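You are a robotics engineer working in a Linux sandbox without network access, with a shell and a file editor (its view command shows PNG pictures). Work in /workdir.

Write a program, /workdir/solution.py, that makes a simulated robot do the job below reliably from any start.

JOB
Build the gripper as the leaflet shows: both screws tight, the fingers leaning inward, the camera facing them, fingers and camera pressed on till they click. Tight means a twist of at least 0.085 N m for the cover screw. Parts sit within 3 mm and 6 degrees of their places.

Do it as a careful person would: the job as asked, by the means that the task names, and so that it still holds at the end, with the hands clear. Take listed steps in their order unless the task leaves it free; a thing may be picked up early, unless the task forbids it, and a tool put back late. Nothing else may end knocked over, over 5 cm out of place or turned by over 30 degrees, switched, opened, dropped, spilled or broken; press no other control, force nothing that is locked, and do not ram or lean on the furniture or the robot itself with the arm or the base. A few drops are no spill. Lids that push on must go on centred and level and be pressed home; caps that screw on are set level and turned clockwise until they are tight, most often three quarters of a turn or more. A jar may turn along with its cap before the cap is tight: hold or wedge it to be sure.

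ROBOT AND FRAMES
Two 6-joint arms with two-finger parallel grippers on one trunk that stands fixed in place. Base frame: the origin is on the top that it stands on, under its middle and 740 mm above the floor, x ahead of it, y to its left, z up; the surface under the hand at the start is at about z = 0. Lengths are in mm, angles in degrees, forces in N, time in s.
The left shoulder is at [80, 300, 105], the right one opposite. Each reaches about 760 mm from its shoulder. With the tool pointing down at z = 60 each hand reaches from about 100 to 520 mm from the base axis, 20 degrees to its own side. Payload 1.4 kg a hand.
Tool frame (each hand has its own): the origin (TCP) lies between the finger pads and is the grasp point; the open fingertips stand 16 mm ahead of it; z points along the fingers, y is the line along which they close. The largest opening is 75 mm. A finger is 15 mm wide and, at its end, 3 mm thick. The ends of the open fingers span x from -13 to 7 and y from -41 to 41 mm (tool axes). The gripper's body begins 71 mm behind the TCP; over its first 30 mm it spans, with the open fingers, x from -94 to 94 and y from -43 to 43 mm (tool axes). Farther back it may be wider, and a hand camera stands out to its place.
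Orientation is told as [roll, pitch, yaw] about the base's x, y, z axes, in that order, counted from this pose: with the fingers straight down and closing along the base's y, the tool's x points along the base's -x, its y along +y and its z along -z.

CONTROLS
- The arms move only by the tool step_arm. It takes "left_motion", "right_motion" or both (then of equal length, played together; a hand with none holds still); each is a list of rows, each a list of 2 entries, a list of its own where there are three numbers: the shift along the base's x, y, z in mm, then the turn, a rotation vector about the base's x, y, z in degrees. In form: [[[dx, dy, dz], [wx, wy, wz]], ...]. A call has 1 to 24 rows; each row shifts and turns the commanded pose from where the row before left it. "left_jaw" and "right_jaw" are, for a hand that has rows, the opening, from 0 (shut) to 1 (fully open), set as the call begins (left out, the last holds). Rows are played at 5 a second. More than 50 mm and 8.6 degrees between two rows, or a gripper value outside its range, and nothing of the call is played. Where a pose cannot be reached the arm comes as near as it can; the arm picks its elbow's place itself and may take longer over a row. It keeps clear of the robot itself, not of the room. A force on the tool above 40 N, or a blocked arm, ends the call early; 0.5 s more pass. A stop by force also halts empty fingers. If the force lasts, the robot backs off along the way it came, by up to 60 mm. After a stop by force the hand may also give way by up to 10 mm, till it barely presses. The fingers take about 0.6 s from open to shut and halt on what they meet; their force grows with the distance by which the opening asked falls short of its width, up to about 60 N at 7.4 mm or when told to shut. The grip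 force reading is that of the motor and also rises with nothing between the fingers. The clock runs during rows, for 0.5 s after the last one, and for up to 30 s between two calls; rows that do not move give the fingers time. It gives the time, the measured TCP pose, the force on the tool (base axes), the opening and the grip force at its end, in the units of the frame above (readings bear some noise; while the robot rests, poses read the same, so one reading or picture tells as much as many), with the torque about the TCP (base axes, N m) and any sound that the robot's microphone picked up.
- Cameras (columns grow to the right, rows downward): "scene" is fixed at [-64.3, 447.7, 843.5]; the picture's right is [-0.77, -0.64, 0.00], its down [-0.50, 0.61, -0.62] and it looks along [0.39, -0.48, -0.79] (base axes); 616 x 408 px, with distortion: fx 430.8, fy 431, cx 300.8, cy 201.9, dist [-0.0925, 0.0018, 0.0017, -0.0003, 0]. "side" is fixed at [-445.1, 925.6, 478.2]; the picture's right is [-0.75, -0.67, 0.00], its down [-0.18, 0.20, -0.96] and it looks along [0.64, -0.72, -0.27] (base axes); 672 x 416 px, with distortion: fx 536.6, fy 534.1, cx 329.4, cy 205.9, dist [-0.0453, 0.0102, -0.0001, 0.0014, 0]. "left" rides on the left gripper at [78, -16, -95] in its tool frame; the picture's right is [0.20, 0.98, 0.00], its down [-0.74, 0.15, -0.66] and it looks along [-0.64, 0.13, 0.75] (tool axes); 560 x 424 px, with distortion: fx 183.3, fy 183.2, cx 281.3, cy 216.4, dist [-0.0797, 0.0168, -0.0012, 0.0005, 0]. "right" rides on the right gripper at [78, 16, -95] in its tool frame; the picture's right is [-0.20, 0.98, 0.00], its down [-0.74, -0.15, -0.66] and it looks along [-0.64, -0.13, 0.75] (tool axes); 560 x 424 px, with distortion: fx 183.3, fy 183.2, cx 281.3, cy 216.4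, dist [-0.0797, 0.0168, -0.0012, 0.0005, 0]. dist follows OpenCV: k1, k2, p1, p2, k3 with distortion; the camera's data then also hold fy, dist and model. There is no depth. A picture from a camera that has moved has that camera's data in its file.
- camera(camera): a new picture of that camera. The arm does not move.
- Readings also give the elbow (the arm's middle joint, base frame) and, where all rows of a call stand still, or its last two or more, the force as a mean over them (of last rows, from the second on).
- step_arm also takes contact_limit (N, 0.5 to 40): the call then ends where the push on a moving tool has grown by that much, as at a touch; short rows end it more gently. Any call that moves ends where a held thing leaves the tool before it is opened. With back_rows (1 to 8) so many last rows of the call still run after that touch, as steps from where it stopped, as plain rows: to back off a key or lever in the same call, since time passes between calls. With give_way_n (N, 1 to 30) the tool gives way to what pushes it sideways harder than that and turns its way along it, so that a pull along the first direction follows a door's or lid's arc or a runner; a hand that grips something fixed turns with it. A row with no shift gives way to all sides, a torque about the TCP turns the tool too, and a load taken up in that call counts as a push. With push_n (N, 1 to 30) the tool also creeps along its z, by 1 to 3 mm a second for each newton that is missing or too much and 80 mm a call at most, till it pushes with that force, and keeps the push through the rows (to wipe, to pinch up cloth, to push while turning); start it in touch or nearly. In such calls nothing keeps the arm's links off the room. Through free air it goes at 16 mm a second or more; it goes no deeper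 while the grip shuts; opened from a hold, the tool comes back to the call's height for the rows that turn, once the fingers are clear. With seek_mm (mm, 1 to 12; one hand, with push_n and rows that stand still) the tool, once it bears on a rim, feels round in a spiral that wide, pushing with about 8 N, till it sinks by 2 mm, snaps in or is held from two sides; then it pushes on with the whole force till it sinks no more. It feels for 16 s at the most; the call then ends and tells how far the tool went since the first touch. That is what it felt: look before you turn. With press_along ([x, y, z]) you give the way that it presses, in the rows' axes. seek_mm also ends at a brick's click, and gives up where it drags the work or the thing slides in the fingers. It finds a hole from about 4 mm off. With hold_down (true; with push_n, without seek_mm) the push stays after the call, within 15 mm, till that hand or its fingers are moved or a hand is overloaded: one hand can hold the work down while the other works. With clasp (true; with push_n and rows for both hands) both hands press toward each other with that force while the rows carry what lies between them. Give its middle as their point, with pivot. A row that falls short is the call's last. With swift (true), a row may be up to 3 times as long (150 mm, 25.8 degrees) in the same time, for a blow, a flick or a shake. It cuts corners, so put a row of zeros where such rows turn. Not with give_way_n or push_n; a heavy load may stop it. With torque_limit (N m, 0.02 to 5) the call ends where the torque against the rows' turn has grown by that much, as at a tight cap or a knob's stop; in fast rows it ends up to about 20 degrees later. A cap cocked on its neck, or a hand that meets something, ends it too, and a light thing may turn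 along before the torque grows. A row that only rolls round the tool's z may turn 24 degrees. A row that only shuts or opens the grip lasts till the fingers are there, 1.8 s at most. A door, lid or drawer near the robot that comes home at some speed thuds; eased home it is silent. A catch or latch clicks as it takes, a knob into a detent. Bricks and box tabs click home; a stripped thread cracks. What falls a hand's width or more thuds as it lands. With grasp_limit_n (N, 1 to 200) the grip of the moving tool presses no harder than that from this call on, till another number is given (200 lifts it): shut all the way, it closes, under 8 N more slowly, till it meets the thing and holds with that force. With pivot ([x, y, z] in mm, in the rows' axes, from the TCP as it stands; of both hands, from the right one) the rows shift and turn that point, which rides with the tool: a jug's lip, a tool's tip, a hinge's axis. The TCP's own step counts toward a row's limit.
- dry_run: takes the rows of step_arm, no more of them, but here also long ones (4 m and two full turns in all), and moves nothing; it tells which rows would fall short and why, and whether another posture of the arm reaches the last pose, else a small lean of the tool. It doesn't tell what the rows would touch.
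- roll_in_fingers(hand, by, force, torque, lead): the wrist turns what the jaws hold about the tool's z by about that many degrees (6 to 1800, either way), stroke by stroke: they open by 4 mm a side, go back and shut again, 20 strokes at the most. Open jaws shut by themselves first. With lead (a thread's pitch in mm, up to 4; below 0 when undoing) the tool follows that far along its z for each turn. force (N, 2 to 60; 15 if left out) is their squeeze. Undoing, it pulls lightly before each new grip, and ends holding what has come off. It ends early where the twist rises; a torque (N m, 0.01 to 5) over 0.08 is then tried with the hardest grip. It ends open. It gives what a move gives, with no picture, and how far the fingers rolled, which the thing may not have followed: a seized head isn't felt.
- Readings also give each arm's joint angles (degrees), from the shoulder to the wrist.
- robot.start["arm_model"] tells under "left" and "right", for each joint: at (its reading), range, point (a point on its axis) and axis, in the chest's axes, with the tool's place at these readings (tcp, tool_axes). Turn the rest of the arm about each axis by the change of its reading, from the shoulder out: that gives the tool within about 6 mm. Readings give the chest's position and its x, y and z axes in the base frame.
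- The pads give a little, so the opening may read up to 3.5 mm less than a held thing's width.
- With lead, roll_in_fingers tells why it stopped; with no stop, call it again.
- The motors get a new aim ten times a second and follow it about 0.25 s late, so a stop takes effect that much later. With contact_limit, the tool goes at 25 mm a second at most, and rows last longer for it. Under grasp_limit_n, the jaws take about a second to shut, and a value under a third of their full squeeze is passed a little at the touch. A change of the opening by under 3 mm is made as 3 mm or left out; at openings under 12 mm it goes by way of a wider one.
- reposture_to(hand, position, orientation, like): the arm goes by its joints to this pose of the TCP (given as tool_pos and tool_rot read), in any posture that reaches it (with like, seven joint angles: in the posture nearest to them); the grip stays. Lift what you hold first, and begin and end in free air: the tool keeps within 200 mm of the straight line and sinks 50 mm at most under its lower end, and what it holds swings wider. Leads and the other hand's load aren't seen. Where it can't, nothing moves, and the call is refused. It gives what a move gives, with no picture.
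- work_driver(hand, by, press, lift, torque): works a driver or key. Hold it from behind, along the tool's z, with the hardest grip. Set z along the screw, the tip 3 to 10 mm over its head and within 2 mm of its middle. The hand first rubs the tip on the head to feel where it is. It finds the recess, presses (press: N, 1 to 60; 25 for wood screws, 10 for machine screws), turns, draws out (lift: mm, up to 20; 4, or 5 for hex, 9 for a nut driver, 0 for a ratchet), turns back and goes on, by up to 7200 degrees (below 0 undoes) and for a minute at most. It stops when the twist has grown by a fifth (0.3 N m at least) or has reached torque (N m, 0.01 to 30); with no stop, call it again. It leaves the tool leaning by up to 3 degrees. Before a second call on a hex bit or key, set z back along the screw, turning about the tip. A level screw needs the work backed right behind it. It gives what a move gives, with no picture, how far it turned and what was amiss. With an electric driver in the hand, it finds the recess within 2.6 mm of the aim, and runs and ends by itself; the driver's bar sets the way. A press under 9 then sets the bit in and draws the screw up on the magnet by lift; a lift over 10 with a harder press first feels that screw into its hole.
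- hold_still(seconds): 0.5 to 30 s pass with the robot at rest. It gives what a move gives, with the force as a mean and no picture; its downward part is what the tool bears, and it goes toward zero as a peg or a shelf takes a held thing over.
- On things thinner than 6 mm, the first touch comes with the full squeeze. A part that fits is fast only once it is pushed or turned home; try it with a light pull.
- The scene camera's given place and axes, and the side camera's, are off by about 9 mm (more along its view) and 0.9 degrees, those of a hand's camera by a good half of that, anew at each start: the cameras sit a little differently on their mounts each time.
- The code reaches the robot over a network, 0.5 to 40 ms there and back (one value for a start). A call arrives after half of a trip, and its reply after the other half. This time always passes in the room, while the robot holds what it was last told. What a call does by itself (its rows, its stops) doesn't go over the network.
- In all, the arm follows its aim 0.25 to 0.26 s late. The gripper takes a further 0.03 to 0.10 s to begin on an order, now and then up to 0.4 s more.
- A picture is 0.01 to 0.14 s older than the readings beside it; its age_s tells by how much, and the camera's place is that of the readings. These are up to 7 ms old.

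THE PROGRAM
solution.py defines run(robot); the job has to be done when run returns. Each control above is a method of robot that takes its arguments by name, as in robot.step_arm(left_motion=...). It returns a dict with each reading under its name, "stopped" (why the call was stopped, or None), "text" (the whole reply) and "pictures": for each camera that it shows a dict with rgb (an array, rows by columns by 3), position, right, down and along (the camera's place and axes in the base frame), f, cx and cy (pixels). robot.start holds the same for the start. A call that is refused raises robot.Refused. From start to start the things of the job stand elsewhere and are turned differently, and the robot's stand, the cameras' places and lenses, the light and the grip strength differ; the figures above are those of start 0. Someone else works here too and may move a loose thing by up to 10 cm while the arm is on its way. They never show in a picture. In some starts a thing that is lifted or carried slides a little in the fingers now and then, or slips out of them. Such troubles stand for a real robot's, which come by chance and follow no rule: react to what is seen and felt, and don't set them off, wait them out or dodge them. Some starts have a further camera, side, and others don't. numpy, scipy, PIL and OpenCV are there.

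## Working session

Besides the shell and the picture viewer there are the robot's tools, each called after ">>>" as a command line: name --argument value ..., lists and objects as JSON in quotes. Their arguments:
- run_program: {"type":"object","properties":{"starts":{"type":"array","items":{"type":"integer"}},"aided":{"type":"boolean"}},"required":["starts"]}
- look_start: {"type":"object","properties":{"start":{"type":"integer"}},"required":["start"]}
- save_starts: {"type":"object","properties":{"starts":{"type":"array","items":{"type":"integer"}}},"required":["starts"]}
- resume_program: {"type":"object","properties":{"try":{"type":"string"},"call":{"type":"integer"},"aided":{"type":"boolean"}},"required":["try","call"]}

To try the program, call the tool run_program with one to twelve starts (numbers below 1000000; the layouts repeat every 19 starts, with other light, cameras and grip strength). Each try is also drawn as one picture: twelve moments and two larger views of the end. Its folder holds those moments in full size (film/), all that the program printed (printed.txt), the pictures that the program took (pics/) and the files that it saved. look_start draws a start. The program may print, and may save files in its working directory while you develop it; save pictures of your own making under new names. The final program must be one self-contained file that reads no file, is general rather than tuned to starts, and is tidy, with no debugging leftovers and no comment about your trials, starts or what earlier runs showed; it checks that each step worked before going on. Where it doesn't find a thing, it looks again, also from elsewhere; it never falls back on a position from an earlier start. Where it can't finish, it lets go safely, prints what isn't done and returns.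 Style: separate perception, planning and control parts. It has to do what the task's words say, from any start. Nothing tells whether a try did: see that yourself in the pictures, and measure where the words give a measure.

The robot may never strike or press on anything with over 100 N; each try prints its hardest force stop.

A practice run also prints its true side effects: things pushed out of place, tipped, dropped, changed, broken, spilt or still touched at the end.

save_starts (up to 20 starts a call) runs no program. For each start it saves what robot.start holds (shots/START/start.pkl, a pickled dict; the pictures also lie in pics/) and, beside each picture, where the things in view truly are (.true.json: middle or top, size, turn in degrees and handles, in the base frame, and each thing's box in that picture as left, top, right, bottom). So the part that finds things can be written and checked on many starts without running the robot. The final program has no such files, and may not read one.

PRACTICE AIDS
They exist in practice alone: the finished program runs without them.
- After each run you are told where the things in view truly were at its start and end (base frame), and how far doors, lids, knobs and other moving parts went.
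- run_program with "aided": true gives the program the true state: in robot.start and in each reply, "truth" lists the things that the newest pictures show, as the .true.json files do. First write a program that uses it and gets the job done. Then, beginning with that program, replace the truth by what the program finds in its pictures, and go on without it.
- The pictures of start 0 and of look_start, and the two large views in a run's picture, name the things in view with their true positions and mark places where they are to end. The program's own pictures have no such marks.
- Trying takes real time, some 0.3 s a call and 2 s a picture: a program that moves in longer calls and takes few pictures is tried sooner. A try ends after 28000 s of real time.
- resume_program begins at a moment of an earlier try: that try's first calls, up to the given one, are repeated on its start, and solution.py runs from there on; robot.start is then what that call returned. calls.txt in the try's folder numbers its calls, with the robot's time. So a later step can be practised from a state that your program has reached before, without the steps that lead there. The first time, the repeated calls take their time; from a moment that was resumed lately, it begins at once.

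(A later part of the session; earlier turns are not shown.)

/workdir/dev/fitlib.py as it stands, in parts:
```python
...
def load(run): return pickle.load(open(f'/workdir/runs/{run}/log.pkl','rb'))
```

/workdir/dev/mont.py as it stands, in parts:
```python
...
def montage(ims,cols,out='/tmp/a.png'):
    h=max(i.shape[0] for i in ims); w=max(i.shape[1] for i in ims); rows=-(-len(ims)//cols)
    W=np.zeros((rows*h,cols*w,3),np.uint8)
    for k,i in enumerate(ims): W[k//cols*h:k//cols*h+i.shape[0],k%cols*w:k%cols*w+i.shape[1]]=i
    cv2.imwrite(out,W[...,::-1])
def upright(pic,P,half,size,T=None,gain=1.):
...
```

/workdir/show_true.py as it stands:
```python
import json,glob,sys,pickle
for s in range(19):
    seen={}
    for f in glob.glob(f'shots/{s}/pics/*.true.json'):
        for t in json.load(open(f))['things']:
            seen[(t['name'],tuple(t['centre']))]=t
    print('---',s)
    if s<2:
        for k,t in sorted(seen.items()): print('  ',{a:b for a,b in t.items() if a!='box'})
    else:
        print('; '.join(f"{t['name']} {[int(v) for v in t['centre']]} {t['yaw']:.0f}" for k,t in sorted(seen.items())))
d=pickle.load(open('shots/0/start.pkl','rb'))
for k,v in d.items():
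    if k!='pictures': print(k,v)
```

```bash
cd /workdir; cat dev/lib0.py dev/exp.py dev/models.py dev/fitlib.py dev/mont.py
```

```text
import numpy as np, pickle, cv2
from scipy.spatial.transform import Rotation as Rot
R0=np.diag([-1.,1,-1])
def T_(R=None,p=None):
    T=np.eye(4)
    if R is not None: T[:3,:3]=R
    if p is not None: T[:3,3]=p
    return T
def rv(w): return cv2.Rodrigues(np.radians(np.asarray(w,float)))[0]
def logr(R): return Rot.from_matrix(R).as_rotvec(degrees=True)
def rpy(a): return Rot.from_euler('xyz',a,degrees=True).as_matrix()@R0
def pose(r,h): return T_(rpy(r[h+'_tool_rot']),r[h+'_tool_pos'])
def campose(p):
    R=np.array([p['right'],p['down'],p['along']]).T
    u,_,v=np.linalg.svd(R)
    return T_(u@v,p['position'])
inv=np.linalg.inv
class Kin:
    def __init__(s,start,h):
        m=start['arm_model'][h]; k=[0,1,3,4,5,6]
        c=np.array(start['chest position'])
        s.at=np.array(m['at'])[k]; s.rng=np.array(m['range'])[k]
        s.pt=np.array(m['point'])[k]+c; s.ax=np.array(m['axis'])[k]; s.ax/=np.linalg.norm(s.ax,axis=1)[:,None]
        u,_,v=np.linalg.svd(np.array(m['tool_axes']).T)
        s.T0=T_(u@v,np.array(m['tcp'])+c)
    def fk(s,q,full=False):
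        T=np.eye(4); P=[];A=[]
        for i in range(6):
            P.append(T[:3,:3]@s.pt[i]+T[:3,3]);A.append(T[:3,:3]@s.ax[i])
            R=rv(s.ax[i]*(q[i]-s.at[i])); T=T@T_(R,s.pt[i]-R@s.pt[i])
        T=T@s.T0
        return (T,np.array(P),np.array(A)) if full else T
    def ik(s,T,q=None):
        q=s.at.copy() if q is None else np.array(q,float)
        for it in range(40):
            Tc,P,A=s.fk(q,True)
            e=np.r_[T[:3,3]-Tc[:3,3],np.radians(logr(T[:3,:3]@Tc[:3,:3].T))*200]
            if np.abs(e).max()<.02: break
            J=np.vstack([np.cross(A,Tc[:3,3]-P).T,A.T*200])
            d=np.degrees(np.linalg.solve(J.T@J+25*np.eye(6),J.T@e))
            q+=d*min(1,25/np.abs(d).max())
        ok=np.abs(e).max()<.5
        return q,(min((q-s.rng[:,0]).min(),(s.rng[:,1]-q).min()) if ok else -99)
class Bot:
    def __init__(s,robot):
        s.robot=robot; s.r=robot.start; s.log=[]
        s.kin={h:Kin(robot.start,h) for h in('left','right')}
        s.X={h:inv(pose(s.r,h))@campose(s.r['pictures'][h]) for h in s.kin}
        s.cmd={h:pose(s.r,h) for h in s.kin}
    def q(s,h): return np.array(s.r[h+'_joint angles'])[[0,1,3,4,5,6]]
    def pose(s,h): return pose(s.r,h)
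    def rows(s,A,B,v=35,w=8):
        d=B[:3,3]-A[:3,3]; r=logr(B[:3,:3]@A[:3,:3].T)
        n=int(max(1,np.ceil(np.linalg.norm(d)/v),np.ceil(np.linalg.norm(r)/w)))
        return [[list(d/n),list(r/n)]]*n
    def go(s,h,T,v=35,w=8,frm=None,**k):
        rows=s.rows(s.pose(h) if frm is None else frm,T,v,w)
        while rows:
            s.r=s.robot.step_arm(**{h+'_motion':rows[:24]},**k); rows=rows[24:]
            if s.r['stopped']: print('STOP',s.r['stopped']);break
        s.cmd[h]=T
        return s.r
    def goq(s,h,T):
        "joint-space path"
        K=s.kin[h]; q0=s.q(h); q1,m=K.ik(T,q0)
        if m<0: q1,m=K.ik(T)
        if m<0: print('unreachable',T[:3,3].round(),q1.round(),m); return False
        n=int(np.abs(q1-q0).max()/4)+1
        Ts=[K.fk(q0+(q1-q0)*i/n) for i in range(n+1)]
        rows=[x for a,b in zip(Ts,Ts[1:]) for x in s.rows(a,b,45)]
        while rows:
            s.r=s.robot.step_arm(**{h+'_motion':rows[:24]}); rows=rows[24:]
            if s.r['stopped']: print('STOP',s.r['stopped']);return False
        return True
    def pic(s,h,tag=''):
        c=s.robot.camera(camera=h); p=c['pictures'][h]
        s.log.append(dict(tag=tag,cam=h,pic=p,r={k:v for k,v in s.r.items() if k not in('pictures','text')},truth=c.get('truth')))
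        return p
    def save(s): pickle.dump(dict(log=s.log,start={k:v for k,v in s.robot.start.items()}),open('log.pkl','wb'))

def project(pic,Pc):
    x=Pc[...,0]/Pc[...,2]; y=Pc[...,1]/Pc[...,2]; k1,k2,p1,p2,k3=pic['dist']
    r2=x*x+y*y; d=1+r2*(k1+r2*(k2+r2*k3))
    return np.stack([pic['f']*(x*d+2*p1*x*y+p2*(r2+2*x*x))+pic['cx'],pic['fy']*(y*d+p1*(r2+2*y*y)+2*p2*x*y)+pic['cy']],-1)
def tp(T,P): return np.asarray(P,float)@T[:3,:3].T+T[:3,3]
def toolR(yaw,pitch,roll=0): return rv([0,0,yaw])@rv([0,-pitch,0])@rv([roll,0,0])@R0
def hand_spheres(h):
    S=[[-3,0,10,9],[-3,0,-5,14],[-10,0,-25,24],[-20,0,-50,38],[78,-16 if h=='left' else 16,-105,28],[30,0,-130,20]]
    for y in(-25,25):
        for x in(-65,-20): S.append([x,y,-90,35])
    S+=[[-44,0,-140,40],[-44,0,-190,50],[-80,0,-170,45]]
    return np.array(S,float)
def clearance(b,h,q,things):
    T,P,A=b.kin[h].fk(q,True); S=hand_spheres(h); C=tp(T,S[:,:3]); r=S[:,3]
    C=np.vstack([C,[P[2]+(P[3]-P[2])*t for t in(0,.25,.5,.75,1)]]); r=np.r_[r,[45]*5]
    best=(C[:,2]-r).min()
    for t in things:
        L=(C-t['centre'])@rv([0,0,t['yaw']])
        if t['name']=='leaflet':
            n=np.array([0,-.866,.5]); d=(L-[0,-20,0])@n
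            d=np.where(np.abs(L[:,0])<260,np.maximum(d,L[:,2]-170),100)
        else: d=np.linalg.norm(np.maximum(np.abs(L)-np.array(t['size'])/2,0),axis=1)
        best=min(best,(d-r).min())
    best=min(best,(np.hypot(C[:,0],C[:,1])-r-70).min(),(C[:,1]+560-r).min())
    best=min(best,(np.hypot(C[:-5,0]-60,C[:-5,1]-b.kin[h].pt[0][1])-r[:-5]-60).min())
    return best
def path_ok(b,h,qa,qb,things,m):
    n=int(np.abs(qa-qb).max()/3)+1
    return all(clearance(b,h,qa+(qb-qa)*i/n,things)>m for i in range(1,n+1))
def travel(b,h,q1,things,m=12):
    K=b.kin[h]; q0=b.q(h)
    def up(q,k): q=q.copy(); q[1]-=k; q[2]-=k*.3; q[3]+=0; return np.clip(q,K.rng[:,0]+3,K.rng[:,1]-3)
    for k in (0,8,16,25,35,50):
        W=[q0,q1] if k==0 else [q0,up(q0,k),up(q1,k),q1]
        if all(path_ok(b,h,a,c,things,m) for a,c in zip(W,W[1:])): break
    else: print('no path'); return False
    Ts=[b.pose(h)]
    for a,c in zip(W,W[1:]):
        n=int(np.abs(c-a).max()/4)+1
        Ts+=[K.fk(a+(c-a)*i/n) for i in range(1,n+1)]
    Ts[0]=b.cmd[h]
    rows=[x for a,c in zip(Ts,Ts[1:]) for x in b.rows(a,c,45)]+[[[0,0,0],[0,0,0]]]*2
    while rows:
        b.r=b.robot.step_arm(**{h+'_motion':rows[:24]}); rows=rows[24:]
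        if b.r['stopped']: print('STOP',b.r['stopped']); b.cmd[h]=b.pose(h); return False
        if any('reach' in k for k in b.r): print([v for k,v in b.r.items() if 'reach' in k]); b.cmd[h]=b.pose(h); return False
    b.cmd[h]=Ts[-1]
    return True
def views(b,h,P,things,n,dist=(90,170),N=600,rng=np.random.default_rng(0),m=18,pitch=(-10,50),flt=None):
    K=b.kin[h]; out=[]; P=np.array(P,float)
    az0=np.degrees(np.arctan2(P[1]-K.pt[0][1],P[0]-K.pt[0][0]))
    for i in range(N):
        R=toolR(az0+rng.uniform(-115,115),rng.uniform(*pitch),rng.uniform(-25,25))
        d=np.array([rng.uniform(-.8,.8),rng.uniform(-.75,-.2),1]); d/=np.linalg.norm(d); D=rng.uniform(*dist)
        T=T_(R,P-R@tp(b.X[h],d*D))
        q,mg=K.ik(T,K.at+[(1 if h=='right' else -1)*az0,0,0,-20,0,0])
        if mg<3 or clearance(b,h,q,things)<m: continue
        v=tp(T,b.X[h][:3,3])-P
        if flt and not flt(v/D): continue
        out.append((q,v/D,D))
    sel=[]
    while out and len(sel)<n:
        sc=[(min([np.linalg.norm(o[1]-s[1]) for s in sel]) if sel else 0)-o[2]/300 for o in out]
        sel.append(out.pop(int(np.argmax(sc))))
    sel.sort(key=lambda s:s[0][5])
    return [s[0] for s in sel]
def all_things(robot,extra=()):
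    return list(robot.start['truth'])+list(extra)
"experiment helpers on top of the src modules"
exec(open('/workdir/src/a_geometry.py').read()); exec(open('/workdir/src/e_kinematics.py').read())
from lib0 import Bot,campose,project,pose as toolpose
import pickle
FB=finger_balls()
class Bot2(Bot):
    def __init__(s,robot,boxes):
        super().__init__(robot); st=robot.start
        s.ch={h:Chain(st['arm_model'][h],shift(st['chest position'])) for h in('left','right')}
        s.boxes=Boxes(boxes+[(np.eye(4),[-900,-900,-50],[900,900,0]),(np.eye(4),[-60,-55,0],[70,55,600]),(np.eye(4),[-900,-900,0],[900,-560,900])])
    def balls(s,h,q,op=75):
        T,P,A=s.ch[h].links(q); f=FB+[0,op/2,0,0]
        B=np.vstack([f,f*[1,-1,1,1],hand_balls(-1 if h=='left' else 1)])
        W=np.concatenate([B[:,:3]@T[:,:3,:3].transpose(0,2,1)+T[:,None,:3,3],np.broadcast_to(B[:,3:],(len(T),len(B),1))],2)
        arm=np.stack([P[:,2]+(P[:,3]-P[:,2])*t for t in(0,.2,.4,.6,.8,1)]+[P[:,4]],1)
        return W,np.concatenate([arm,np.full(arm.shape[:2]+(1,),42.)],2),P
    def clear(s,h,q):
        W,arm,P=s.balls(h,q); g=s.boxes.gap(np.concatenate([W,arm],1)).min(1)
        foot=np.broadcast_to(s.ch[h].foot,P[:,1].shape)
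        g=np.minimum(g,gap_to_segment(W,foot,P[:,1]).min(1)-50); g=np.minimum(g,gap_to_segment(W,P[:,1],P[:,2]).min(1)-42)
        return g
    def free(s,h,a,b,m):
        n=int(np.abs(a-b).max()/2)+2; g=s.clear(h,np.linspace(a,b,n)); return g.min()>min(m,g[0]-.5)
    def travel(s,h,q1,m=20,rest=2):
        K=s.ch[h]; q0=K.solve(s.cmd[h],s.q(h))[0][0]
        def up(q,k): return np.clip(q-[0,k,k*.5,0,0,0],K.low+3,K.high-3)
        for k in (0,8,16,25,35,50):
            W=[q0,q1] if k==0 else [q0,up(q0,k),up(q1,k),q1]
            if all(s.free(h,a,c,m) for a,c in zip(W,W[1:])): break
        else: print('no path'); return False
        Ts=[s.cmd[h]]
        for a,c in zip(W,W[1:]): Ts+=list(K.links(np.linspace(a,c,int(np.abs(c-a).max()/5)+2)[1:])[0])
        rows=[x for a,c in zip(Ts,Ts[1:]) for x in s.rows(a,c,45,8.5)]+[[[0,0,0],[0,0,0]]]*rest
        while rows:
            s.r=s.robot.step_arm(**{h+'_motion':rows[:24]}); rows=rows[24:]
            if s.r['stopped'] or any('reach' in k for k in s.r): print('STOP',s.r['stopped'],[v for k,v in s.r.items() if 'reach' in k]); s.cmd[h]=s.pose(h); return False
        s.cmd[h]=Ts[-1]; return True
    def views(s,h,P,n,dist=(90,170),N=1500,seed=0,m=25,pitch=(-10,50),roll=25,dirs=((-.8,.8),(-.75,-.2))):
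        rng=np.random.default_rng(seed); K=s.ch[h]; P=np.array(P,float); az=np.degrees(np.arctan2(*(P-K.foot)[1::-1])); Ts=[];DD=[]
        for i in range(N):
            R=tool_axes(az+rng.uniform(-115,115),rng.uniform(*pitch),rng.uniform(-roll,roll)); d=unit([rng.uniform(*dirs[0]),rng.uniform(*dirs[1]),1]); D=rng.uniform(*dist)
            Ts.append(frame(R,P-R@apply(s.X[h],d*D))); DD.append(D)
        Ts=np.array(Ts); q,room=K.solve(Ts); ok=np.nonzero(room>4)[0]; ok=ok[s.clear(h,q[ok])>m]
        v=unit((Ts@s.X[h])[ok,:3,3]-P); sel=[]
        for i in range(min(n,len(ok))):
            sc=(np.min([norm(v-v[j],axis=1) for j in sel],0) if sel else 0)-np.array(DD)[ok]/400; sc[sel]=-9; sel.append(int(np.argmax(sc)))
        return sorted(q[ok[sel]],key=lambda a:a[5])
def truth_boxes(truth):
    return [(upright(*t['centre'],t['yaw']),-np.array(t['size'])/2,np.array(t['size'])/2) for t in truth if t['name']!='leaflet']
exec(open('/workdir/src/a_geometry.py').read()); exec(open('/workdir/src/b_shape.py').read())
from types import SimpleNamespace as NS
PAR={}
PAR['housing']=dict(po=10,pl=164,pw=120,ph=8,bx=72,by=50,bd=9,bh=3,L=124,W=60,r=4,z0=20,z1=68,tl=112,tw=48,tz=58,ml=41,mw=25,mz=30,ew=20,ey=40,er=6,sy=33,sd=6,px=55,py=26.5,pd=4,pz=4,kl=26,kw=20,ky=51,kz=56,ql=14.6,qw=8.6)
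def housing(p):
    s=Shape()
    s.prism(oblong(p.pl,p.pw,0,(0,p.po)),0,p.ph,paint=1,mute=(0,))
    for sx,sy in itertools.product((1,-1),(1,-1)): s.prism(disc(p.bd,(sx*p.bx,sy*p.by+p.po),12),p.ph,p.ph+p.bh,kind='boss',paint=2,soft=(1,))
    body=oblong(p.L,p.W,p.r); ear=oblong(p.ew,2*p.ey,p.er)
    outline=np.vstack([body[:4],[[p.ew/2,p.W/2]],ear[:8],[[-p.ew/2,p.W/2]],body[4:12],[[-p.ew/2,-p.W/2]],ear[8:],[[p.ew/2,-p.W/2]],body[12:]])
    s.prism(outline,p.z0,p.z1)
    s.prism(oblong(p.tl,p.tw),p.tz,p.z1,kind='pocket',soft=(0,))
    s.prism(oblong(p.ml,p.mw),p.mz,p.tz,kind='pocket',mute=(0,))
    for k in (1,-1):
        s.prism(disc(p.sd,(0,k*p.sy),12),p.z1-10,p.z1,kind='pocket',mute=(0,))
        s.prism(disc(p.pd,(k*p.px,k*p.py),8),p.z1,p.z1+p.pz,kind='boss',soft=(0,1))
    s.prism(oblong(p.kl,p.kw,0,(0,p.ky)),p.z0,p.kz)
    s.prism(oblong(p.ql,p.qw,0,(0,p.ky)),p.kz-20,p.kz,kind='pocket',mute=(0,))
    return s.finish(2.5)
from models import *
import pickle,json,os
from lib0 import project,campose,pose as toolpose
from mont import montage
def visible(shape,T,pic,others=()):
    "T: shape in camera"
    eye=inv(T)[:3,3]; ray=eye-shape.point
    f1=(ray*shape.first).sum(1)>0; f2=(ray*shape.second).sum(1)>0
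    k=np.nonzero((f1!=f2)|(f1&f2&shape.crease))[0]
    P=apply(T,shape.point[k]); ok=(P[:,2]>15)&(np.hypot(P[:,0],P[:,1])<2.6*P[:,2]); k=k[ok];P=P[ok]
    uv=project(pic,P); H,W=pic['rgb'].shape[:2]
    ok=(uv[:,0]>4)&(uv[:,0]<W-5)&(uv[:,1]>4)&(uv[:,1]<H-5); k=k[ok]
    k=k[~shape.hides(eye,shape.point[k])]
    for o,To in others:
        k=k[~o.hides(inv(To)[:3,3],apply(inv(To)@T,shape.point[k]))]
    return k,(f1!=f2)[k]
def geom(pic,T,P,D):
    Pc=apply(T,P); uv=project(pic,Pc); t=project(pic,Pc+0.1*D@T[:3,:3].T)-uv; l=norm(t,axis=1)*10; t=unit(t)
    return uv,np.c_[-t[:,1],t[:,0]],l
def profiles(img,uv,n,R,step=.5):
    s=np.arange(-R-1,R+1.01,step); t=np.c_[n[:,1],-n[:,0]]; out=0
    for a in(-.7,0,.7):
        m=(uv[:,None]+a*t[:,None]+s[None,:,None]*n[:,None]).astype(np.float32)
        out=out+cv2.remap(img,m[...,0],m[...,1],cv2.INTER_CUBIC,borderMode=cv2.BORDER_REPLICATE)
    return s,out/3
def measure(img,uv,n,R):
    s,p=profiles(img,uv,n,R); g=p[:,2:]-p[:,:-2]; s=s[1:-1]
    m=norm(g,axis=2)/1.732
    pk=(m[:,1:-1]>=m[:,:-2])&(m[:,1:-1]>m[:,2:])
    sc=pk*np.sqrt(m[:,1:-1])*np.exp(-.5*(s[1:-1]/(R*.7))**2)
    j=sc.argmax(1)+1; i=np.arange(len(uv)); a,b,c=m[i,j-1],m[i,j],m[i,j+1]
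    d=s[j]+.5*np.clip(.5*(a-c)/np.minimum(a-2*b+c,-1e-6),-1,1)
    w=(sc.max(1)>0)*b**2/(b**2+8**2)
    return d,w
def posejac(pic,T,P,n):
    uv=project(pic,apply(T,P)); J=[]
    for i in range(6):
        e=np.zeros(6); e[i]=.01
        J.append(((project(pic,apply(T@nudge(e),P))-uv)*n).sum(1)/.01)
    return np.array(J).T
def coarse(shape,T,pic,R=25,others=(),yaws=(0,)):
    img=cv2.GaussianBlur(pic['rgb'].astype(np.float32),(0,0),1.2); gx=cv2.Sobel(img,-1,1,0)/8; gy=cv2.Sobel(img,-1,0,1)/8
    best=(-1,T)
    for y in yaws:
        Ty=T@upright(0,0,0,y)
        k,sil=visible(shape,Ty,pic,others); k=k[~shape.soft[k]|sil]
        if len(k)<5: continue
        k=k[::max(1,len(k)//250)]
        uv,n,l=geom(pic,Ty,shape.point[k],shape.tangent[k]); w=l*shape.length[k]
        c=apply(Ty,shape.point[k]).mean(0); ex=unit(np.cross(c,EY)); ey=unit(np.cross(c,ex))
        g=np.arange(-R,R+1,1.)/183; A,B=[a.ravel() for a in np.meshgrid(g,g)]
        P=apply(Ty,shape.point[k]); u0=project(pic,P)
        da=(project(pic,P+np.cross(ex*1e-3,P))-u0)*1e3; db=(project(pic,P+np.cross(ey*1e-3,P))-u0)*1e3
        m=(uv[None]+A[:,None,None]*da+B[:,None,None]*db).astype(np.float32)
        X=cv2.remap(gx,m[...,0],m[...,1],cv2.INTER_LINEAR); Y=cv2.remap(gy,m[...,0],m[...,1],cv2.INTER_LINEAR)
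        gn=norm(X*n[:,0,None]+Y*n[:,1,None],axis=2); gt=norm(X*n[:,1,None]-Y*n[:,0,None],axis=2)
        sc=((gn-gt)/(gn+gt+8))@w/w.sum(); j=sc.argmax()
        if sc[j]>best[0]: best=(sc[j],frame(rot(np.degrees(ex*A[j]+ey*B[j])))@Ty)
    return best[1],best[0]
def track(shape,T,pic,Rs=(5,4,3,3,2,2,1.5,1.5),others=(),prior=(8,8,8,3,3,3)):
    img=pic['rgb'].astype(np.float32); T0=T; Pi=np.diag(1/np.array(prior,float)**2)
    for R in Rs:
        k,sil=visible(shape,T,pic,others)
        if len(k)<5: return T,0,9,np.zeros((6,6))
        uv,n,l=geom(pic,T,shape.point[k],shape.tangent[k]); d,w=measure(img,uv,n,R)
        w0=np.minimum(l*shape.length[k],2)*np.where(shape.soft[k]&~sil,.1,1); w=w*w0
        J=posejac(pic,T,shape.point[k],n); x=np.zeros(6); e0=as_step(inv(T0)@T)
        for it in range(4):
            r=d-J@x; ww=w/(1+(r/(R*.25))**2)**2
            H=(J*ww[:,None]).T@J; x=np.linalg.solve(H+Pi,J.T@(ww*d)-Pi@e0)
        T=T@nudge(x)
    return T,(w*(np.abs(r)<.6)).sum()/w0.sum(),np.sqrt((ww*r*r).sum()/ww.sum()),H
def overlay(items,pic,size=480,others=(),gain=1.2,pad=8,dots=1):
    pts=[];sl=[]
    for i,(shape,T) in enumerate(items):
        k,sil=visible(shape,T,pic,list(others)+items[:i]+items[i+1:]); pts.append(project(pic,apply(T,shape.point[k]))); sl.append(sil)
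    uv=np.vstack(pts); sil=np.concatenate(sl)
    if len(uv)==0: return np.zeros((size,size,3),np.uint8)
    c=(uv.min(0)+uv.max(0))/2; h=(uv.max(0)-uv.min(0)).max()/2+pad; s=size/2/h
    M=np.array([[-s,0,size/2+s*c[0]],[0,-s,size/2+s*c[1]]])
    im=cv2.warpAffine((255*(pic['rgb']/255.)**(1/gain)).astype(np.uint8),M,(size,size),flags=cv2.INTER_CUBIC)
    for p,q in zip(uv@M[:,:2].T+M[:,2],sil): cv2.circle(im,(int(p[0]*16),int(p[1]*16)),int(dots*16),(255,0,0) if q else (0,255,0),-1,cv2.LINE_AA,4)
    return im
def bundle(fn,par,free,views,Rs=(4,3,3,2,2,1.5,1.5,1.5),prior=(8,8,8,3,3,3),psig=3):
    "views: list of dict(pic,T,others)"
    par=dict(par); p0=dict(par); Pi=np.diag(1/np.array(prior,float)**2)
    for v in views: v.setdefault('T0',v['T']); v['img']=v['pic']['rgb'].astype(np.float32)
    for R in Rs:
        s=fn(NS(**par)); dP=[]
        for f in free:
            s2=fn(NS(**{**par,f:par[f]+.01})); dP.append((s2.start[s.edge]+(s2.end-s2.start)[s.edge]*s.along[:,None]-s.point)/.01)
        dP=np.array(dP); data=[]; nf=len(free)
        for v in views:
            T=v['T'];pic=v['pic']; k,sil=visible(s,T,pic,v.get('others',()))
            uv,n,l=geom(pic,T,s.point[k],s.tangent[k]); d,w=measure(v['img'],uv,n,R)
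            w=w*np.minimum(l*s.length[k],2)*np.where(s.soft[k]&~sil,.2,1)
            J=posejac(pic,T,s.point[k],n); Jp=np.einsum('nj,fnj->nf',J[:,:3],dP[:,k])
            data.append((np.c_[Jp,J],d,w))
        x=np.zeros(nf+6*len(views))
        for it in range(5):
            H=np.zeros((len(x),)*2); g=np.zeros(len(x)); H[:nf,:nf]=np.eye(nf)/psig**2; g[:nf]=np.array([p0[f]-par[f] for f in free])/psig**2
            for i,(J,d,w) in enumerate(data):
                ix=np.r_[:nf,nf+6*i:nf+6*i+6]; r=d-J@x[ix]; ww=w/(1+(r/(R*.3))**2)**2
                H[np.ix_(ix,ix)]+=(J*ww[:,None]).T@J; g[ix]+=J.T@(ww*d)
                H[np.ix_(ix[-6:],ix[-6:])]+=Pi; g[ix[-6:]]-=Pi@as_step(inv(views[i]['T0'])@views[i]['T'])
                views[i]['rms']=np.sqrt((ww*r*r).sum()/ww.sum()); views[i]['inl']=(w*(np.abs(r)<.6)).sum()/w.sum(); views[i]['H']=((J*ww[:,None]).T@J)[-6:,-6:]
            x=np.linalg.solve(H,g)
        for i,f in enumerate(free): par[f]+=x[i]
        for i,v in enumerate(views): v['T']=v['T']@nudge(x[nf+6*i:nf+6*i+6])
    sd=np.sqrt(np.diag(np.linalg.inv(H)))[:nf]
    print(' '.join(f'{f}={par[f]:.2f}({e:.2f})' for f,e in zip(free,sd)))
    print('inl',np.round([v['inl'] for v in views],2),'rms',np.round(np.mean([v['rms'] for v in views]),2))
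    return par
def load(run): return pickle.load(open(f'/workdir/runs/{run}/log.pkl','rb'))
import sys
from lib0 import *
def montage(ims,cols,out='/tmp/a.png'):
    h=max(i.shape[0] for i in ims); w=max(i.shape[1] for i in ims); rows=-(-len(ims)//cols)
    W=np.zeros((rows*h,cols*w,3),np.uint8)
    for k,i in enumerate(ims): W[k//cols*h:k//cols*h+i.shape[0],k%cols*w:k%cols*w+i.shape[1]]=i
    cv2.imwrite(out,W[...,::-1])
def upright(pic,P,half,size,T=None,gain=1.):
    "virtual level camera aimed at P"
    T=campose(pic) if T is None else T
    z=np.array(P,float)-T[:3,3]; D=np.linalg.norm(z); z/=D; x=np.cross(z,[0,0,1]); x/=np.linalg.norm(x); y=np.cross(z,x)
    g=(np.arange(size)-size/2+.5)/(size/2)*half/D
    d=z+g[None,:,None]*x+g[:,None,None]*y
    uv=project(pic,d@T[:3,:3]).astype(np.float32)
    im=cv2.remap(pic['rgb'],uv[...,0],uv[...,1],cv2.INTER_LANCZOS4)
    if gain!=1: im=(255*(im/255.)**(1/gain)).astype(np.uint8)
    return im
if __name__=='__main__':
    run,tag,half,size,cols=sys.argv[1],sys.argv[2],float(sys.argv[3]),int(sys.argv[4]),int(sys.argv[5])
    gain=float(sys.argv[6]) if len(sys.argv)>6 else 1
    D=pickle.load(open(f'/workdir/runs/{run}/log.pkl','rb')); ims=[]
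    for i,e in enumerate(D['log']):
        if e['tag'] not in tag.split(','): continue
        T=campose(e['pic'])
        if e['tag']=='housing': P=[398,114,35]
        else:
            c=[t['centre'] for t in D['start']['truth'] if t['name']==e['tag']]
            P=min(c,key=lambda p:np.linalg.norm(p-T[:3,3]))
        im=upright(e['pic'],P,half,size,gain=gain).copy()
        cv2.putText(im,f"{i} d{np.linalg.norm(P-T[:3,3]):.0f}",(3,14),0,.5,(255,255,0),1); ims.append(im)
    montage(ims,cols)
```

View /workdir/start0/pics/000_scene.png

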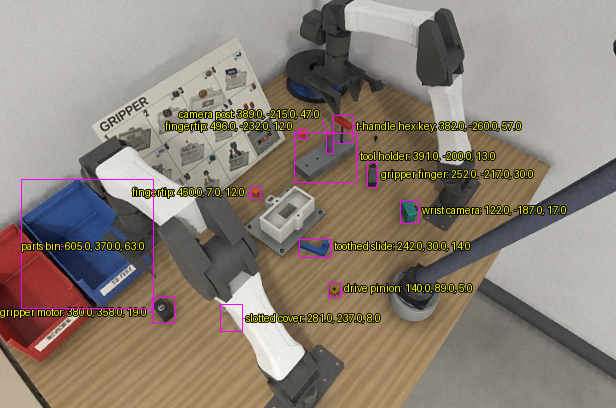

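```bash
cd /workdir; cat solution.py; cat dev/t2.py; python show_true.py 0 | head -40; python - <<'E'
import pickle
D=pickle.load(open('/workdir/runs/006_start0/log.pkl','rb'))
print([(i,e['tag']) for i,e in enumerate(D['log'])])
print(pickle.load(open('/workdir/dev/h2.pkl','rb'))[0] if isinstance(pickle.load(open('/workdir/dev/h2.pkl','rb')),(list,tuple)) else pickle.load(open('/workdir/dev/h2.pkl','rb')).keys())
E
```

```text
import sys; sys.path.insert(0,'/workdir/dev')
from lib0 import *
def run(robot):
    b=Bot(robot)
    H=dict(name='housing',centre=[345,5,35],size=[125,165,75],yaw=0)
    L=dict(name='leaflet',centre=[619,20,133],size=[420,150,266],yaw=-90)
    extra=[H,L,dict(name='bin',centre=[605,450,63],size=[235,320,125],yaw=0)]
    things=all_things(robot,extra)
    def shoot(h,P,tag,n,**k):
        V=views(b,h,P,things,n,**k); print(tag,h,len(V))
        for q in V:
            if travel(b,h,q,things): b.pic(h,tag)
    n=np.array([-.866,0,.5]); u=np.array([.5,0,.866]); c=np.array([599,20,133.])
    flt=lambda v:v@n>.8
    home={h:b.kin[h].at+[-20,-20,0,-10,0,0] for h in b.kin}
    travel(b,'right',home['right'],things)
    for j in (0,1):
        for i in range(3): shoot('left',c+u*(1-i)*88-u*15+[0,(1.5-j)*100,0],f'leaf{i}{j}',1,dist=(90,200),N=1500,pitch=(0,80),flt=flt,m=14)
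    shoot('left',[281,237,8],'slotted cover',8,dist=(110,190),m=25)
    shoot('left',[410,124,14],'toothed slide',7,dist=(80,150),m=20)
    travel(b,'left',home['left'],things)
    for j in (2,3):
        for i in range(3): shoot('right',c+u*(1-i)*88-u*15+[0,(1.5-j)*100,0],f'leaf{i}{j}',1,dist=(90,200),N=1500,pitch=(0,80),flt=flt,m=14)
    travel(b,'right',home['right'],things)
    # the left gripper as the right camera sees it
    q,m=b.kin['right'].ik(T_(toolR(75,45),[330,-90,210])); print(q,m); travel(b,'right',q,things)
    for yaw,pitch in ((0,20),(-45,20),(-90,20),(-135,15),(45,10),(-45,60),(-90,60)):
        q,m=b.kin['left'].ik(T_(toolR(yaw,pitch),[320,100,150])); print(q,m)
        if m>0 and travel(b,'left',q,things): b.pic('right','gripper')
    b.save()
from fitlib import *
from scipy.optimize import least_squares
D=load('005_start5'); s=housing(NS(**{**PAR['housing'],'po':0}))
tiles=(0,2,3,7,57,58,60,66,67)
C={3:"m++ 298 798 m+- 399 838 m-- 355 1031 m-+ 244 972 t++ 292 643 t+- 490 700 t-+ 114 1152 s++ 186 840 s+- 497 979 p++ 275 655 b++ 200 634 b-+ 18 1055 k++ 103 757 k-+ 66 836 q++ 113 779 q+- 134 790 q-- 112 842 q-+ 90 830",
0:"P+- 104 364 P++ 506 391 P-+ 592 157 b+- 172 322 b++ 485 346 b-+ 575 158 k++ 545 138 k-+ 552 121 K++ 541 207 s++ 470 110 p++ 391 135",
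5:"m++ 1396 795 m+- 1479 781 m-- 1600 920 m-+ 1478 937 s++ 1351 846 s+- 1630 793 t++ 1331 720 t+- 1451 678 b++ 1235 796 P++ 1215 786 k++ 1229 852 k-+ 1238 927 q++ 1251 863 q+- 1279 859 q-- 1292 908 q-+ 1258 912",
6:"m++ 262 1408 m+- 352 1423 m-- 350 1545 m-+ 229 1509 t-+ 91 1601 t+- 388 1344 t++ 255 1338 s++ 170 1405 s+- 455 1456 p++ 248 1330",
7:"m-+ 829 1457 m++ 953 1509 m+- 947 1605 m-- 806 1530 t-+ 757 1380 t++ 1098 1501 t-- 680 1500 p++ 1082 1485 p-- 684 1517 b-- 661 1568 P-- 635 1583 s++ 902 1413",
8:"m-- 1438 1462 m-+ 1530 1437 m++ 1527 1600 m+- 1406 1650 s++ 1591 1474 s+- 1274 1585 t-- 1385 1353 t-+ 1556 1314 p-- 1371 1366 b-+ 1675 1331 P-+ 1690 1316",
1:"m-- 803 197 m-+ 875 181 m++ 920 249 m+- 832 283 s+- 720 231 s++ 948 172 t-- 748 142 t+- 802 447 t++ 1030 285 b++ 1098 366 P++ 1130 377 p-- 736 131 p++ 1027 264"}
obs=[]
for t,txt in C.items():
    e=D['log'][tiles[t]]; pic=e['pic']; T0=inv(campose(pic))@upright(398,114,0,-90)
    T,sc=coarse(s,T0,pic); T,*_=track(s,T,pic,(8,6,5,4,3,3,2))
    k,_=visible(s,T,pic); uv=project(pic,apply(T,s.point[k])); c=(uv.min(0)+uv.max(0))/2; h=(uv.max(0)-uv.min(0)).max()/2+8; sc=300/h
    w=txt.split(); pts=[(w[i],c-(np.array([float(w[i+1])-600*(t%3),float(w[i+2])-600*(t//3)])-300)/sc) for i in range(0,len(w),3)]
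    obs.append((pic,T0,pts))
def pt(p,n):
    a,b=[1 if c=='+' else -1 for c in n[1:]]
    return dict(m=[a*p.ml/2,b*p.mw/2,p.tz],t=[a*p.tl/2,b*p.tw/2,p.z1],s=[0,b*p.sy,p.z1],p=[a*p.px,b*p.py,p.z1+3],b=[a*p.bx,b*p.by+p.po,p.ph+3],P=[a*p.pl/2,b*p.pw/2+p.po,p.ph],k=[a*p.kl/2,p.ky+b*p.kw/2,p.kz],K=[a*p.kl/2,p.ky+b*p.kw/2,p.z0],q=[a*p.ql/2,p.ky+b*p.qw/2,p.kz])[n[0]]
free='po ml mw tz tw z1 sy px py bx by pl pw kl kw kz z0 ql qw ky'.split(); par=PAR['housing']
def res(x):
    p=NS(**{**par,**dict(zip(free,x))}); r=[]
    for i,(pic,T0,pts) in enumerate(obs):
        T=T0@nudge(x[len(free)+6*i:][:6]); r+=list((project(pic,apply(T,[pt(p,n) for n,_ in pts]))-[u for _,u in pts]).ravel())
    return np.array(r)
o=least_squares(res,np.r_[[par[f] for f in free],np.zeros(6*len(obs))],loss='soft_l1'); print(dict(zip(free,o.x.round(1).tolist())),np.std(o.fun))
for i in range(len(obs)): print(o.x[len(free)+6*i:][:6].round(1))
par={**par,**dict(zip(free,o.x))}
views=[dict(pic=pic,T=T0@nudge(o.x[len(free)+6*i:][:6])) for i,(pic,T0,pts) in enumerate(obs)]
par=bundle(housing,par,[f for f in par if f not in('ph','L','mz')],views)
pickle.dump((par,[v['T'] for v in views]),open('h.pkl','wb'))
s=housing(NS(**par)); montage([overlay([(s,v['T'])],v['pic'],520) for v in views[:6]],3)
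--- 0
   {'name': 'camera post', 'centre': [389.0, -215.0, 47.0], 'size': [14.0, 8.0, 85.0], 'yaw': -98.0, 'tilt': 0, 'foot_top_z': [4.0, 89.0]}
   {'name': 'cover screw', 'centre': [327.0, -348.0, 9.0], 'size': [10.0, 10.0, 18.0], 'yaw': 89.0, 'tilt': 0, 'foot_top_z': [0.0, 18.0]}
   {'name': 'cover screw', 'centre': [368.0, -25.0, 17.0], 'size': [10.0, 10.0, 18.0], 'yaw': -172.0, 'tilt': 0, 'foot_top_z': [8.0, 26.0]}
   {'name': 'drive pinion', 'centre': [140.0, 89.0, 5.0], 'size': [28.0, 28.0, 9.0], 'yaw': -9.0, 'tilt': 0, 'foot_top_z': [0.0, 9.0]}
   {'name': 'fingertip', 'centre': [450.0, 7.0, 12.0], 'size': [14.0, 18.0, 23.0], 'yaw': -83.0, 'tilt': 0, 'foot_top_z': [0.0, 23.0]}
   {'name': 'fingertip', 'centre': [496.0, -232.0, 12.0], 'size': [14.0, 18.0, 23.0], 'yaw': 116.0, 'tilt': 0, 'foot_top_z': [0.0, 23.0]}
   {'name': 'gripper finger', 'centre': [252.0, -217.0, 30.0], 'size': [34.0, 22.0, 60.0], 'yaw': 128.0, 'tilt': 0, 'foot_top_z': [0.0, 60.0]}
   {'name': 'gripper finger', 'centre': [407.0, 221.0, 30.0], 'size': [34.0, 22.0, 60.0], 'yaw': 158.0, 'tilt': 0, 'foot_top_z': [0.0, 60.0]}
   {'name': 'gripper motor', 'centre': [380.0, 358.0, 19.0], 'size': [40.0, 24.0, 38.0], 'yaw': -7.0, 'tilt': 0, 'foot_top_z': [0.0, 38.0]}
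   {'name': 'parts bin', 'centre': [605.0, 370.0, 63.0], 'size': [150.0, 235.0, 125.0], 'yaw': -90.0, 'tilt': 0, 'foot_top_z': [0.0, 125.0], 'handles': [[491.0, 370.0, 65.0]]}
   {'name': 'slotted cover', 'centre': [281.0, 237.0, 8.0], 'size': [124.0, 80.0, 16.0], 'yaw': 162.0, 'tilt': 0, 'foot_top_z': [0.0, 16.0]}
   {'name': 't-handle hex key', 'centre': [382.0, -260.0, 57.0], 'size': [16.0, 56.0, 106.0], 'yaw': -98.0, 'tilt': 2, 'foot_top_z': [4.0, 110.0]}
   {'name': 'tool holder', 'centre': [391.0, -200.0, 13.0], 'size': [170.0, 60.0, 26.0], 'yaw': -98.0, 'tilt': 0, 'foot_top_z': [0.0, 26.0]}
   {'name': 'toothed slide', 'centre': [242.0, 30.0, 14.0], 'size': [62.0, 32.0, 28.0], 'yaw': -165.0, 'tilt': 0, 'foot_top_z': [0.0, 28.0]}
   {'name': 'toothed slide', 'centre': [410.0, 124.0, 14.0], 'size': [62.0, 32.0, 28.0], 'yaw': -12.0, 'tilt': 0, 'foot_top_z': [0.0, 28.0]}
   {'name': 'wrist camera', 'centre': [122.0, -187.0, 17.0], 'size': [42.0, 32.0, 34.0], 'yaw': -36.0, 'tilt': 0, 'foot_top_z': [0.0, 34.0]}
--- 1
   {'name': 'camera post', 'centre': [502.0, -229.0, 47.0], 'size': [14.0, 8.0, 85.0], 'yaw': -91.0, 'tilt': 0, 'foot_top_z': [4.0, 89.0]}
   {'name': 'cover screw', 'centre': [488.0, 25.0, 9.0], 'size': [10.0, 10.0, 18.0], 'yaw': -18.0, 'tilt': 0, 'foot_top_z': [0.0, 18.0]}
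   {'name': 'cover screw', 'centre': [508.0, -104.0, 9.0], 'size': [10.0, 10.0, 18.0], 'yaw': -31.0, 'tilt': 0, 'foot_top_z': [0.0, 18.0]}
   {'name': 'drive pinion', 'centre': [474.0, -42.0, 5.0], 'size': [28.0, 28.0, 9.0], 'yaw': -14.0, 'tilt': 0, 'foot_top_z': [0.0, 9.0]}
   {'name': 'fingertip', 'centre': [223.0, 34.0, 12.0], 'size': [14.0, 18.0, 23.0], 'yaw': -145.0, 'tilt': 0, 'foot_top_z': [0.0, 23.0]}
   {'name': 'fingertip', 'centre': [430.0, -146.0, 12.0], 'size': [14.0, 18.0, 23.0], 'yaw': -129.0, 'tilt': 0, 'foot_top_z': [0.0, 23.0]}
   {'name': 'gripper finger', 'centre': [356.0, -112.0, 30.0], 'size': [34.0, 22.0, 60.0], 'yaw': 120.0, 'tilt': 0, 'foot_top_z': [0.0, 60.0]}
   {'name': 'gripper finger', 'centre': [394.0, -331.0, 30.0], 'size': [34.0, 22.0, 60.0], 'yaw': 33.0, 'tilt': 0, 'foot_top_z': [0.0, 60.0]}
   {'name': 'gripper motor', 'centre': [226.0, 126.0, 19.0], 'size': [40.0, 24.0, 38.0], 'yaw': -125.0, 'tilt': 0, 'foot_top_z': [0.0, 38.0]}
   {'name': 'parts bin', 'centre': [655.0, 370.0, 63.0], 'size': [150.0, 235.0, 125.0], 'yaw': -90.0, 'tilt': 0, 'foot_top_z': [0.0, 125.0], 'handles': [[541.0, 370.0, 65.0]]}
   {'name': 'slotted cover', 'centre': [274.0, 295.0, 8.0], 'size': [124.0, 80.0, 16.0], 'yaw': -170.0, 'tilt': 0, 'foot_top_z': [0.0, 16.0]}
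   {'name': 't-handle hex key', 'centre': [501.0, -276.0, 57.0], 'size': [16.0, 56.0, 106.0], 'yaw': -91.0, 'tilt': 0, 'foot_top_z': [4.0, 110.0]}
   {'name': 'tool holder', 'centre': [502.0, -214.0, 13.0], 'size': [170.0, 60.0, 26.0], 'yaw': -91.0, 'tilt': 0, 'foot_top_z': [0.0, 26.0]}
   {'name': 'toothed slide', 'centre': [355.0, 155.0, 14.0], 'size': [62.0, 32.0, 28.0], 'yaw': 109.0, 'tilt': 0, 'foot_top_z': [0.0, 28.0]}
   {'name': 'toothed slide', 'centre': [470.0, 203.0, 14.0], 'size': [62.0, 32.0, 28.0], 'yaw': -128.0, 'tilt': 0, 'foot_top_z': [0.0, 28.0]}
   {'name': 'wrist camera', 'centre': [294.0, -245.0, 17.0], 'size': [42.0, 32.0, 34.0], 'yaw': 161.0, 'tilt': 0, 'foot_top_z': [0.0, 34.0]}
--- 2
camera post [451, -300, 47] -101; cover screw [266, 5, 9] 128; cover screw [393, -35, 17] -143; drive pinion [168, 183, 5] 70; fingertip [203, -40, 12] -174; fingertip [221, -131, 12] 75; gripper finger [254, -375, 30] 6; gripper finger [358, -214, 30] 37; gripper motor [220, 38, 19] 108; parts bin [605, 270, 63] -90; slotted cover [343, 227, 8] -91; t-handle hex key [442, -346, 57] -101; tool holder [454, -285, 13] -101; toothed slide [212, -194, 14] -164; toothed slide [376, 89, 14] 102; wrist camera [483, -80, 17] -74
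--- 3
camera post [481, -234, 47] -93; cover screw [350, -296, 9] 83; cover screw [508, 259, 9] 104; drive pinion [290, 217, 5] 26; fingertip [308, 48, 12] 179; fingertip [379, -150, 12] -171; gripper finger [212, 166, 30] 117; gripper finger [335, -81, 30] 128; gripper motor [249, 414, 19] -113; parts bin [655, 420, 63] -90; slotted cover [465, 215, 8] -92; t-handle hex key [478, -281, 57] -93; tool holder [481, -219, 13] -93; toothed slide [233, 87, 14] 12; toothed slide [367, 253, 14] 103; wrist camera [508, -14, 17] 66
--- 4
camera post [398, -206, 47] -101; cover screw [292, -38, 9] 134; cover screw [375, -74, 9] 177; drive pinion [265, 85, 5] 139; fingertip [240, 218, 12] -121; fingertip [243, -221, 12] 67; gripper finger [298, 155, 30] 72; gripper finger [505, -119, 30] 49; gripper motor [497, -56, 19] 82; parts bin [655, 370, 63] -90; slotted cover [405, 260, 8] -21; t-handle hex key [388, -251, 57] -101; tool holder [400, -191, 13] -101; toothed slide [147, 226, 14] -68; toothed slide [426, 137, 14] -96; wrist camera [187, -264, 17] 33
[(0, 'leaf00'), (1, 'leaf10'), (2, 'leaf20'), (3, 'leaf01'), (4, 'leaf11'), (5, 'leaf21'), (6, 'slotted cover'), (7, 'slotted cover'), (8, 'slotted cover'), (9, 'slotted cover'), (10, 'slotted cover'), (11, 'slotted cover'), (12, 'slotted cover'), (13, 'slotted cover'), (14, 'toothed slide'), (15, 'toothed slide'), (16, 'toothed slide'), (17, 'toothed slide'), (18, 'toothed slide'), (19, 'toothed slide'), (20, 'toothed slide'), (21, 'leaf02'), (22, 'leaf12'), (23, 'leaf22'), (24, 'leaf03'), (25, 'leaf13'), (26, 'leaf23'), (27, 'gripper'), (28, 'gripper'), (29, 'gripper'), (30, 'gripper'), (31, 'gripper'), (32, 'gripper'), (33, 'gripper')]
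{'po': np.float64(9.07797228564676), 'pl': np.float64(159.0743940817541), 'pw': np.float64(121.25370784637354), 'ph': 8, 'bx': np.float64(69.96062849991986), 'by': np.float64(50.990586936904755), 'bd': np.float64(8.504866413905814), 'bh': np.float64(3.9350162503966137), 'L': 124, 'W': np.float64(62.985077794358496), 'r': np.float64(3.8396797473635433), 'z0': np.float64(20.09430063905918), 'z1': np.float64(62.55378114801494), 'tl': np.float64(110.99383860531113), 'tw': np.float64(47.787053705118765), 'tz': np.float64(52.08079042473644), 'ml': np.float64(40.53033257043044), 'mw': np.float64(24.607199930311754), 'mz': 30, 'ew': np.float64(22.063572591315722), 'ey': np.float64(39.95062575024469), 'er': np.float64(5.706405931336141), 'sy': np.float64(32.00411314621439), 'sd': np.float64(6.33347142202575), 'px': np.float64(49.938625422974866), 'py': np.float64(27.52529934333742), 'pd': np.float64(4.080887168412621), 'pz': np.float64(3.3230417175950486), 'kl': np.float64(22.151200169635413), 'kw': np.float64(18.237083720717045), 'ky': np.float64(52.960128318762585), 'kz': np.float64(52.09750489548414), 'ql': np.float64(14.224960606883329), 'qw': np.float64(8.31799133173886)}
```

```bash
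cd /workdir/dev; cat > leaf.py <<'E'
from mont import *
D=pickle.load(open('/workdir/runs/006_start0/log.pkl','rb'))
n=np.array([-.866,0,.5]); u=np.array([.5,0,.866]); c=np.array([599,20,133.])
ims={}
for e in D['log']:
    if e['tag'].startswith('leaf'):
        i,j=int(e['tag'][4]),int(e['tag'][5]); P=c+u*(1-i)*88-u*15+[0,(1.5-j)*100,0]
        ims[(i,j)]=upright(e['pic'],P,62,440,gain=1.2)
montage([ims[k] for k in sorted(ims)],4)
E
python leaf.py
```

```text
(no output)
```

View /tmp/a.png

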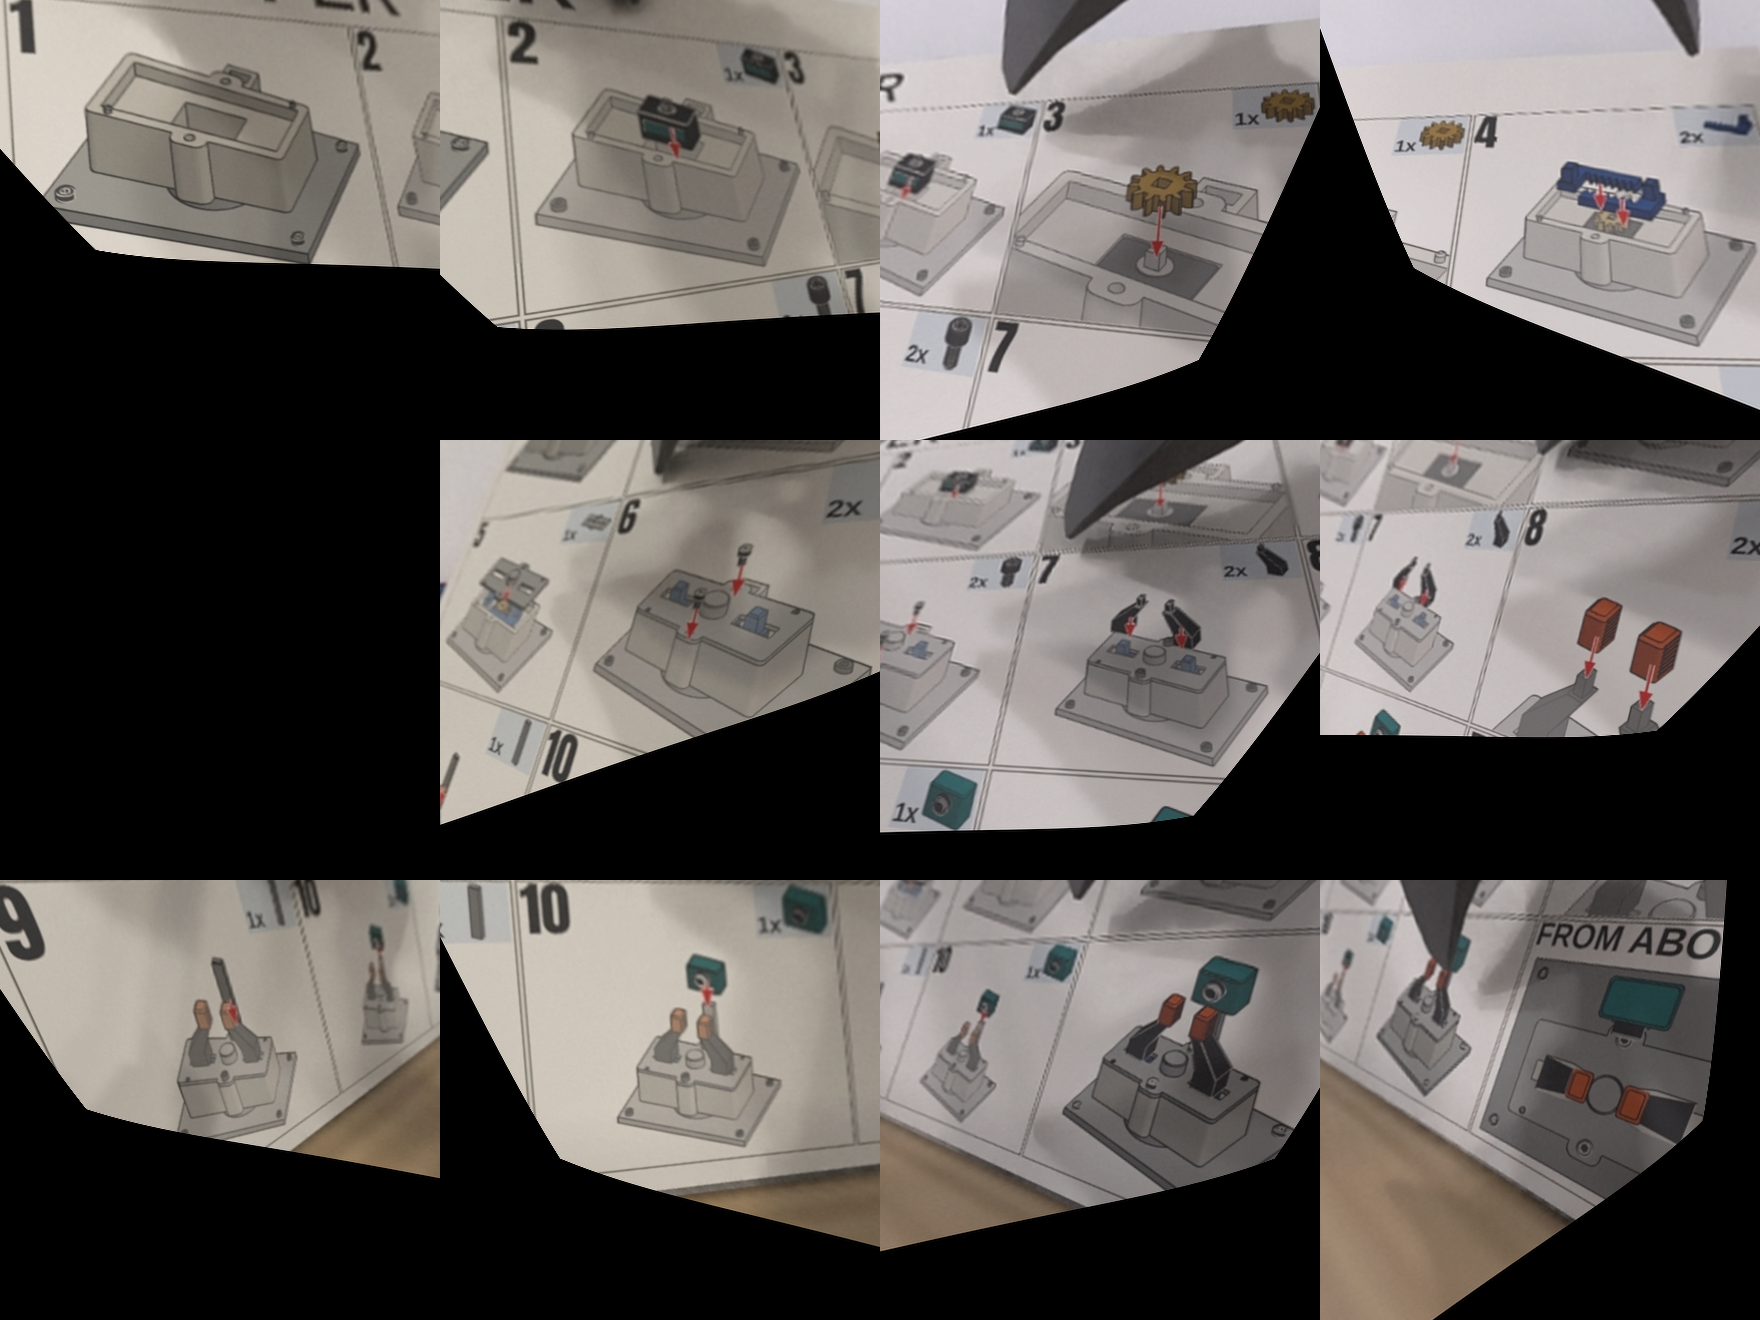

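```bash
cd /workdir/dev; python mont.py 005_start5 "gripper motor,drive pinion,toothed slide,gripper finger" 48 260 7 1.5
```

```text
(no output)
```

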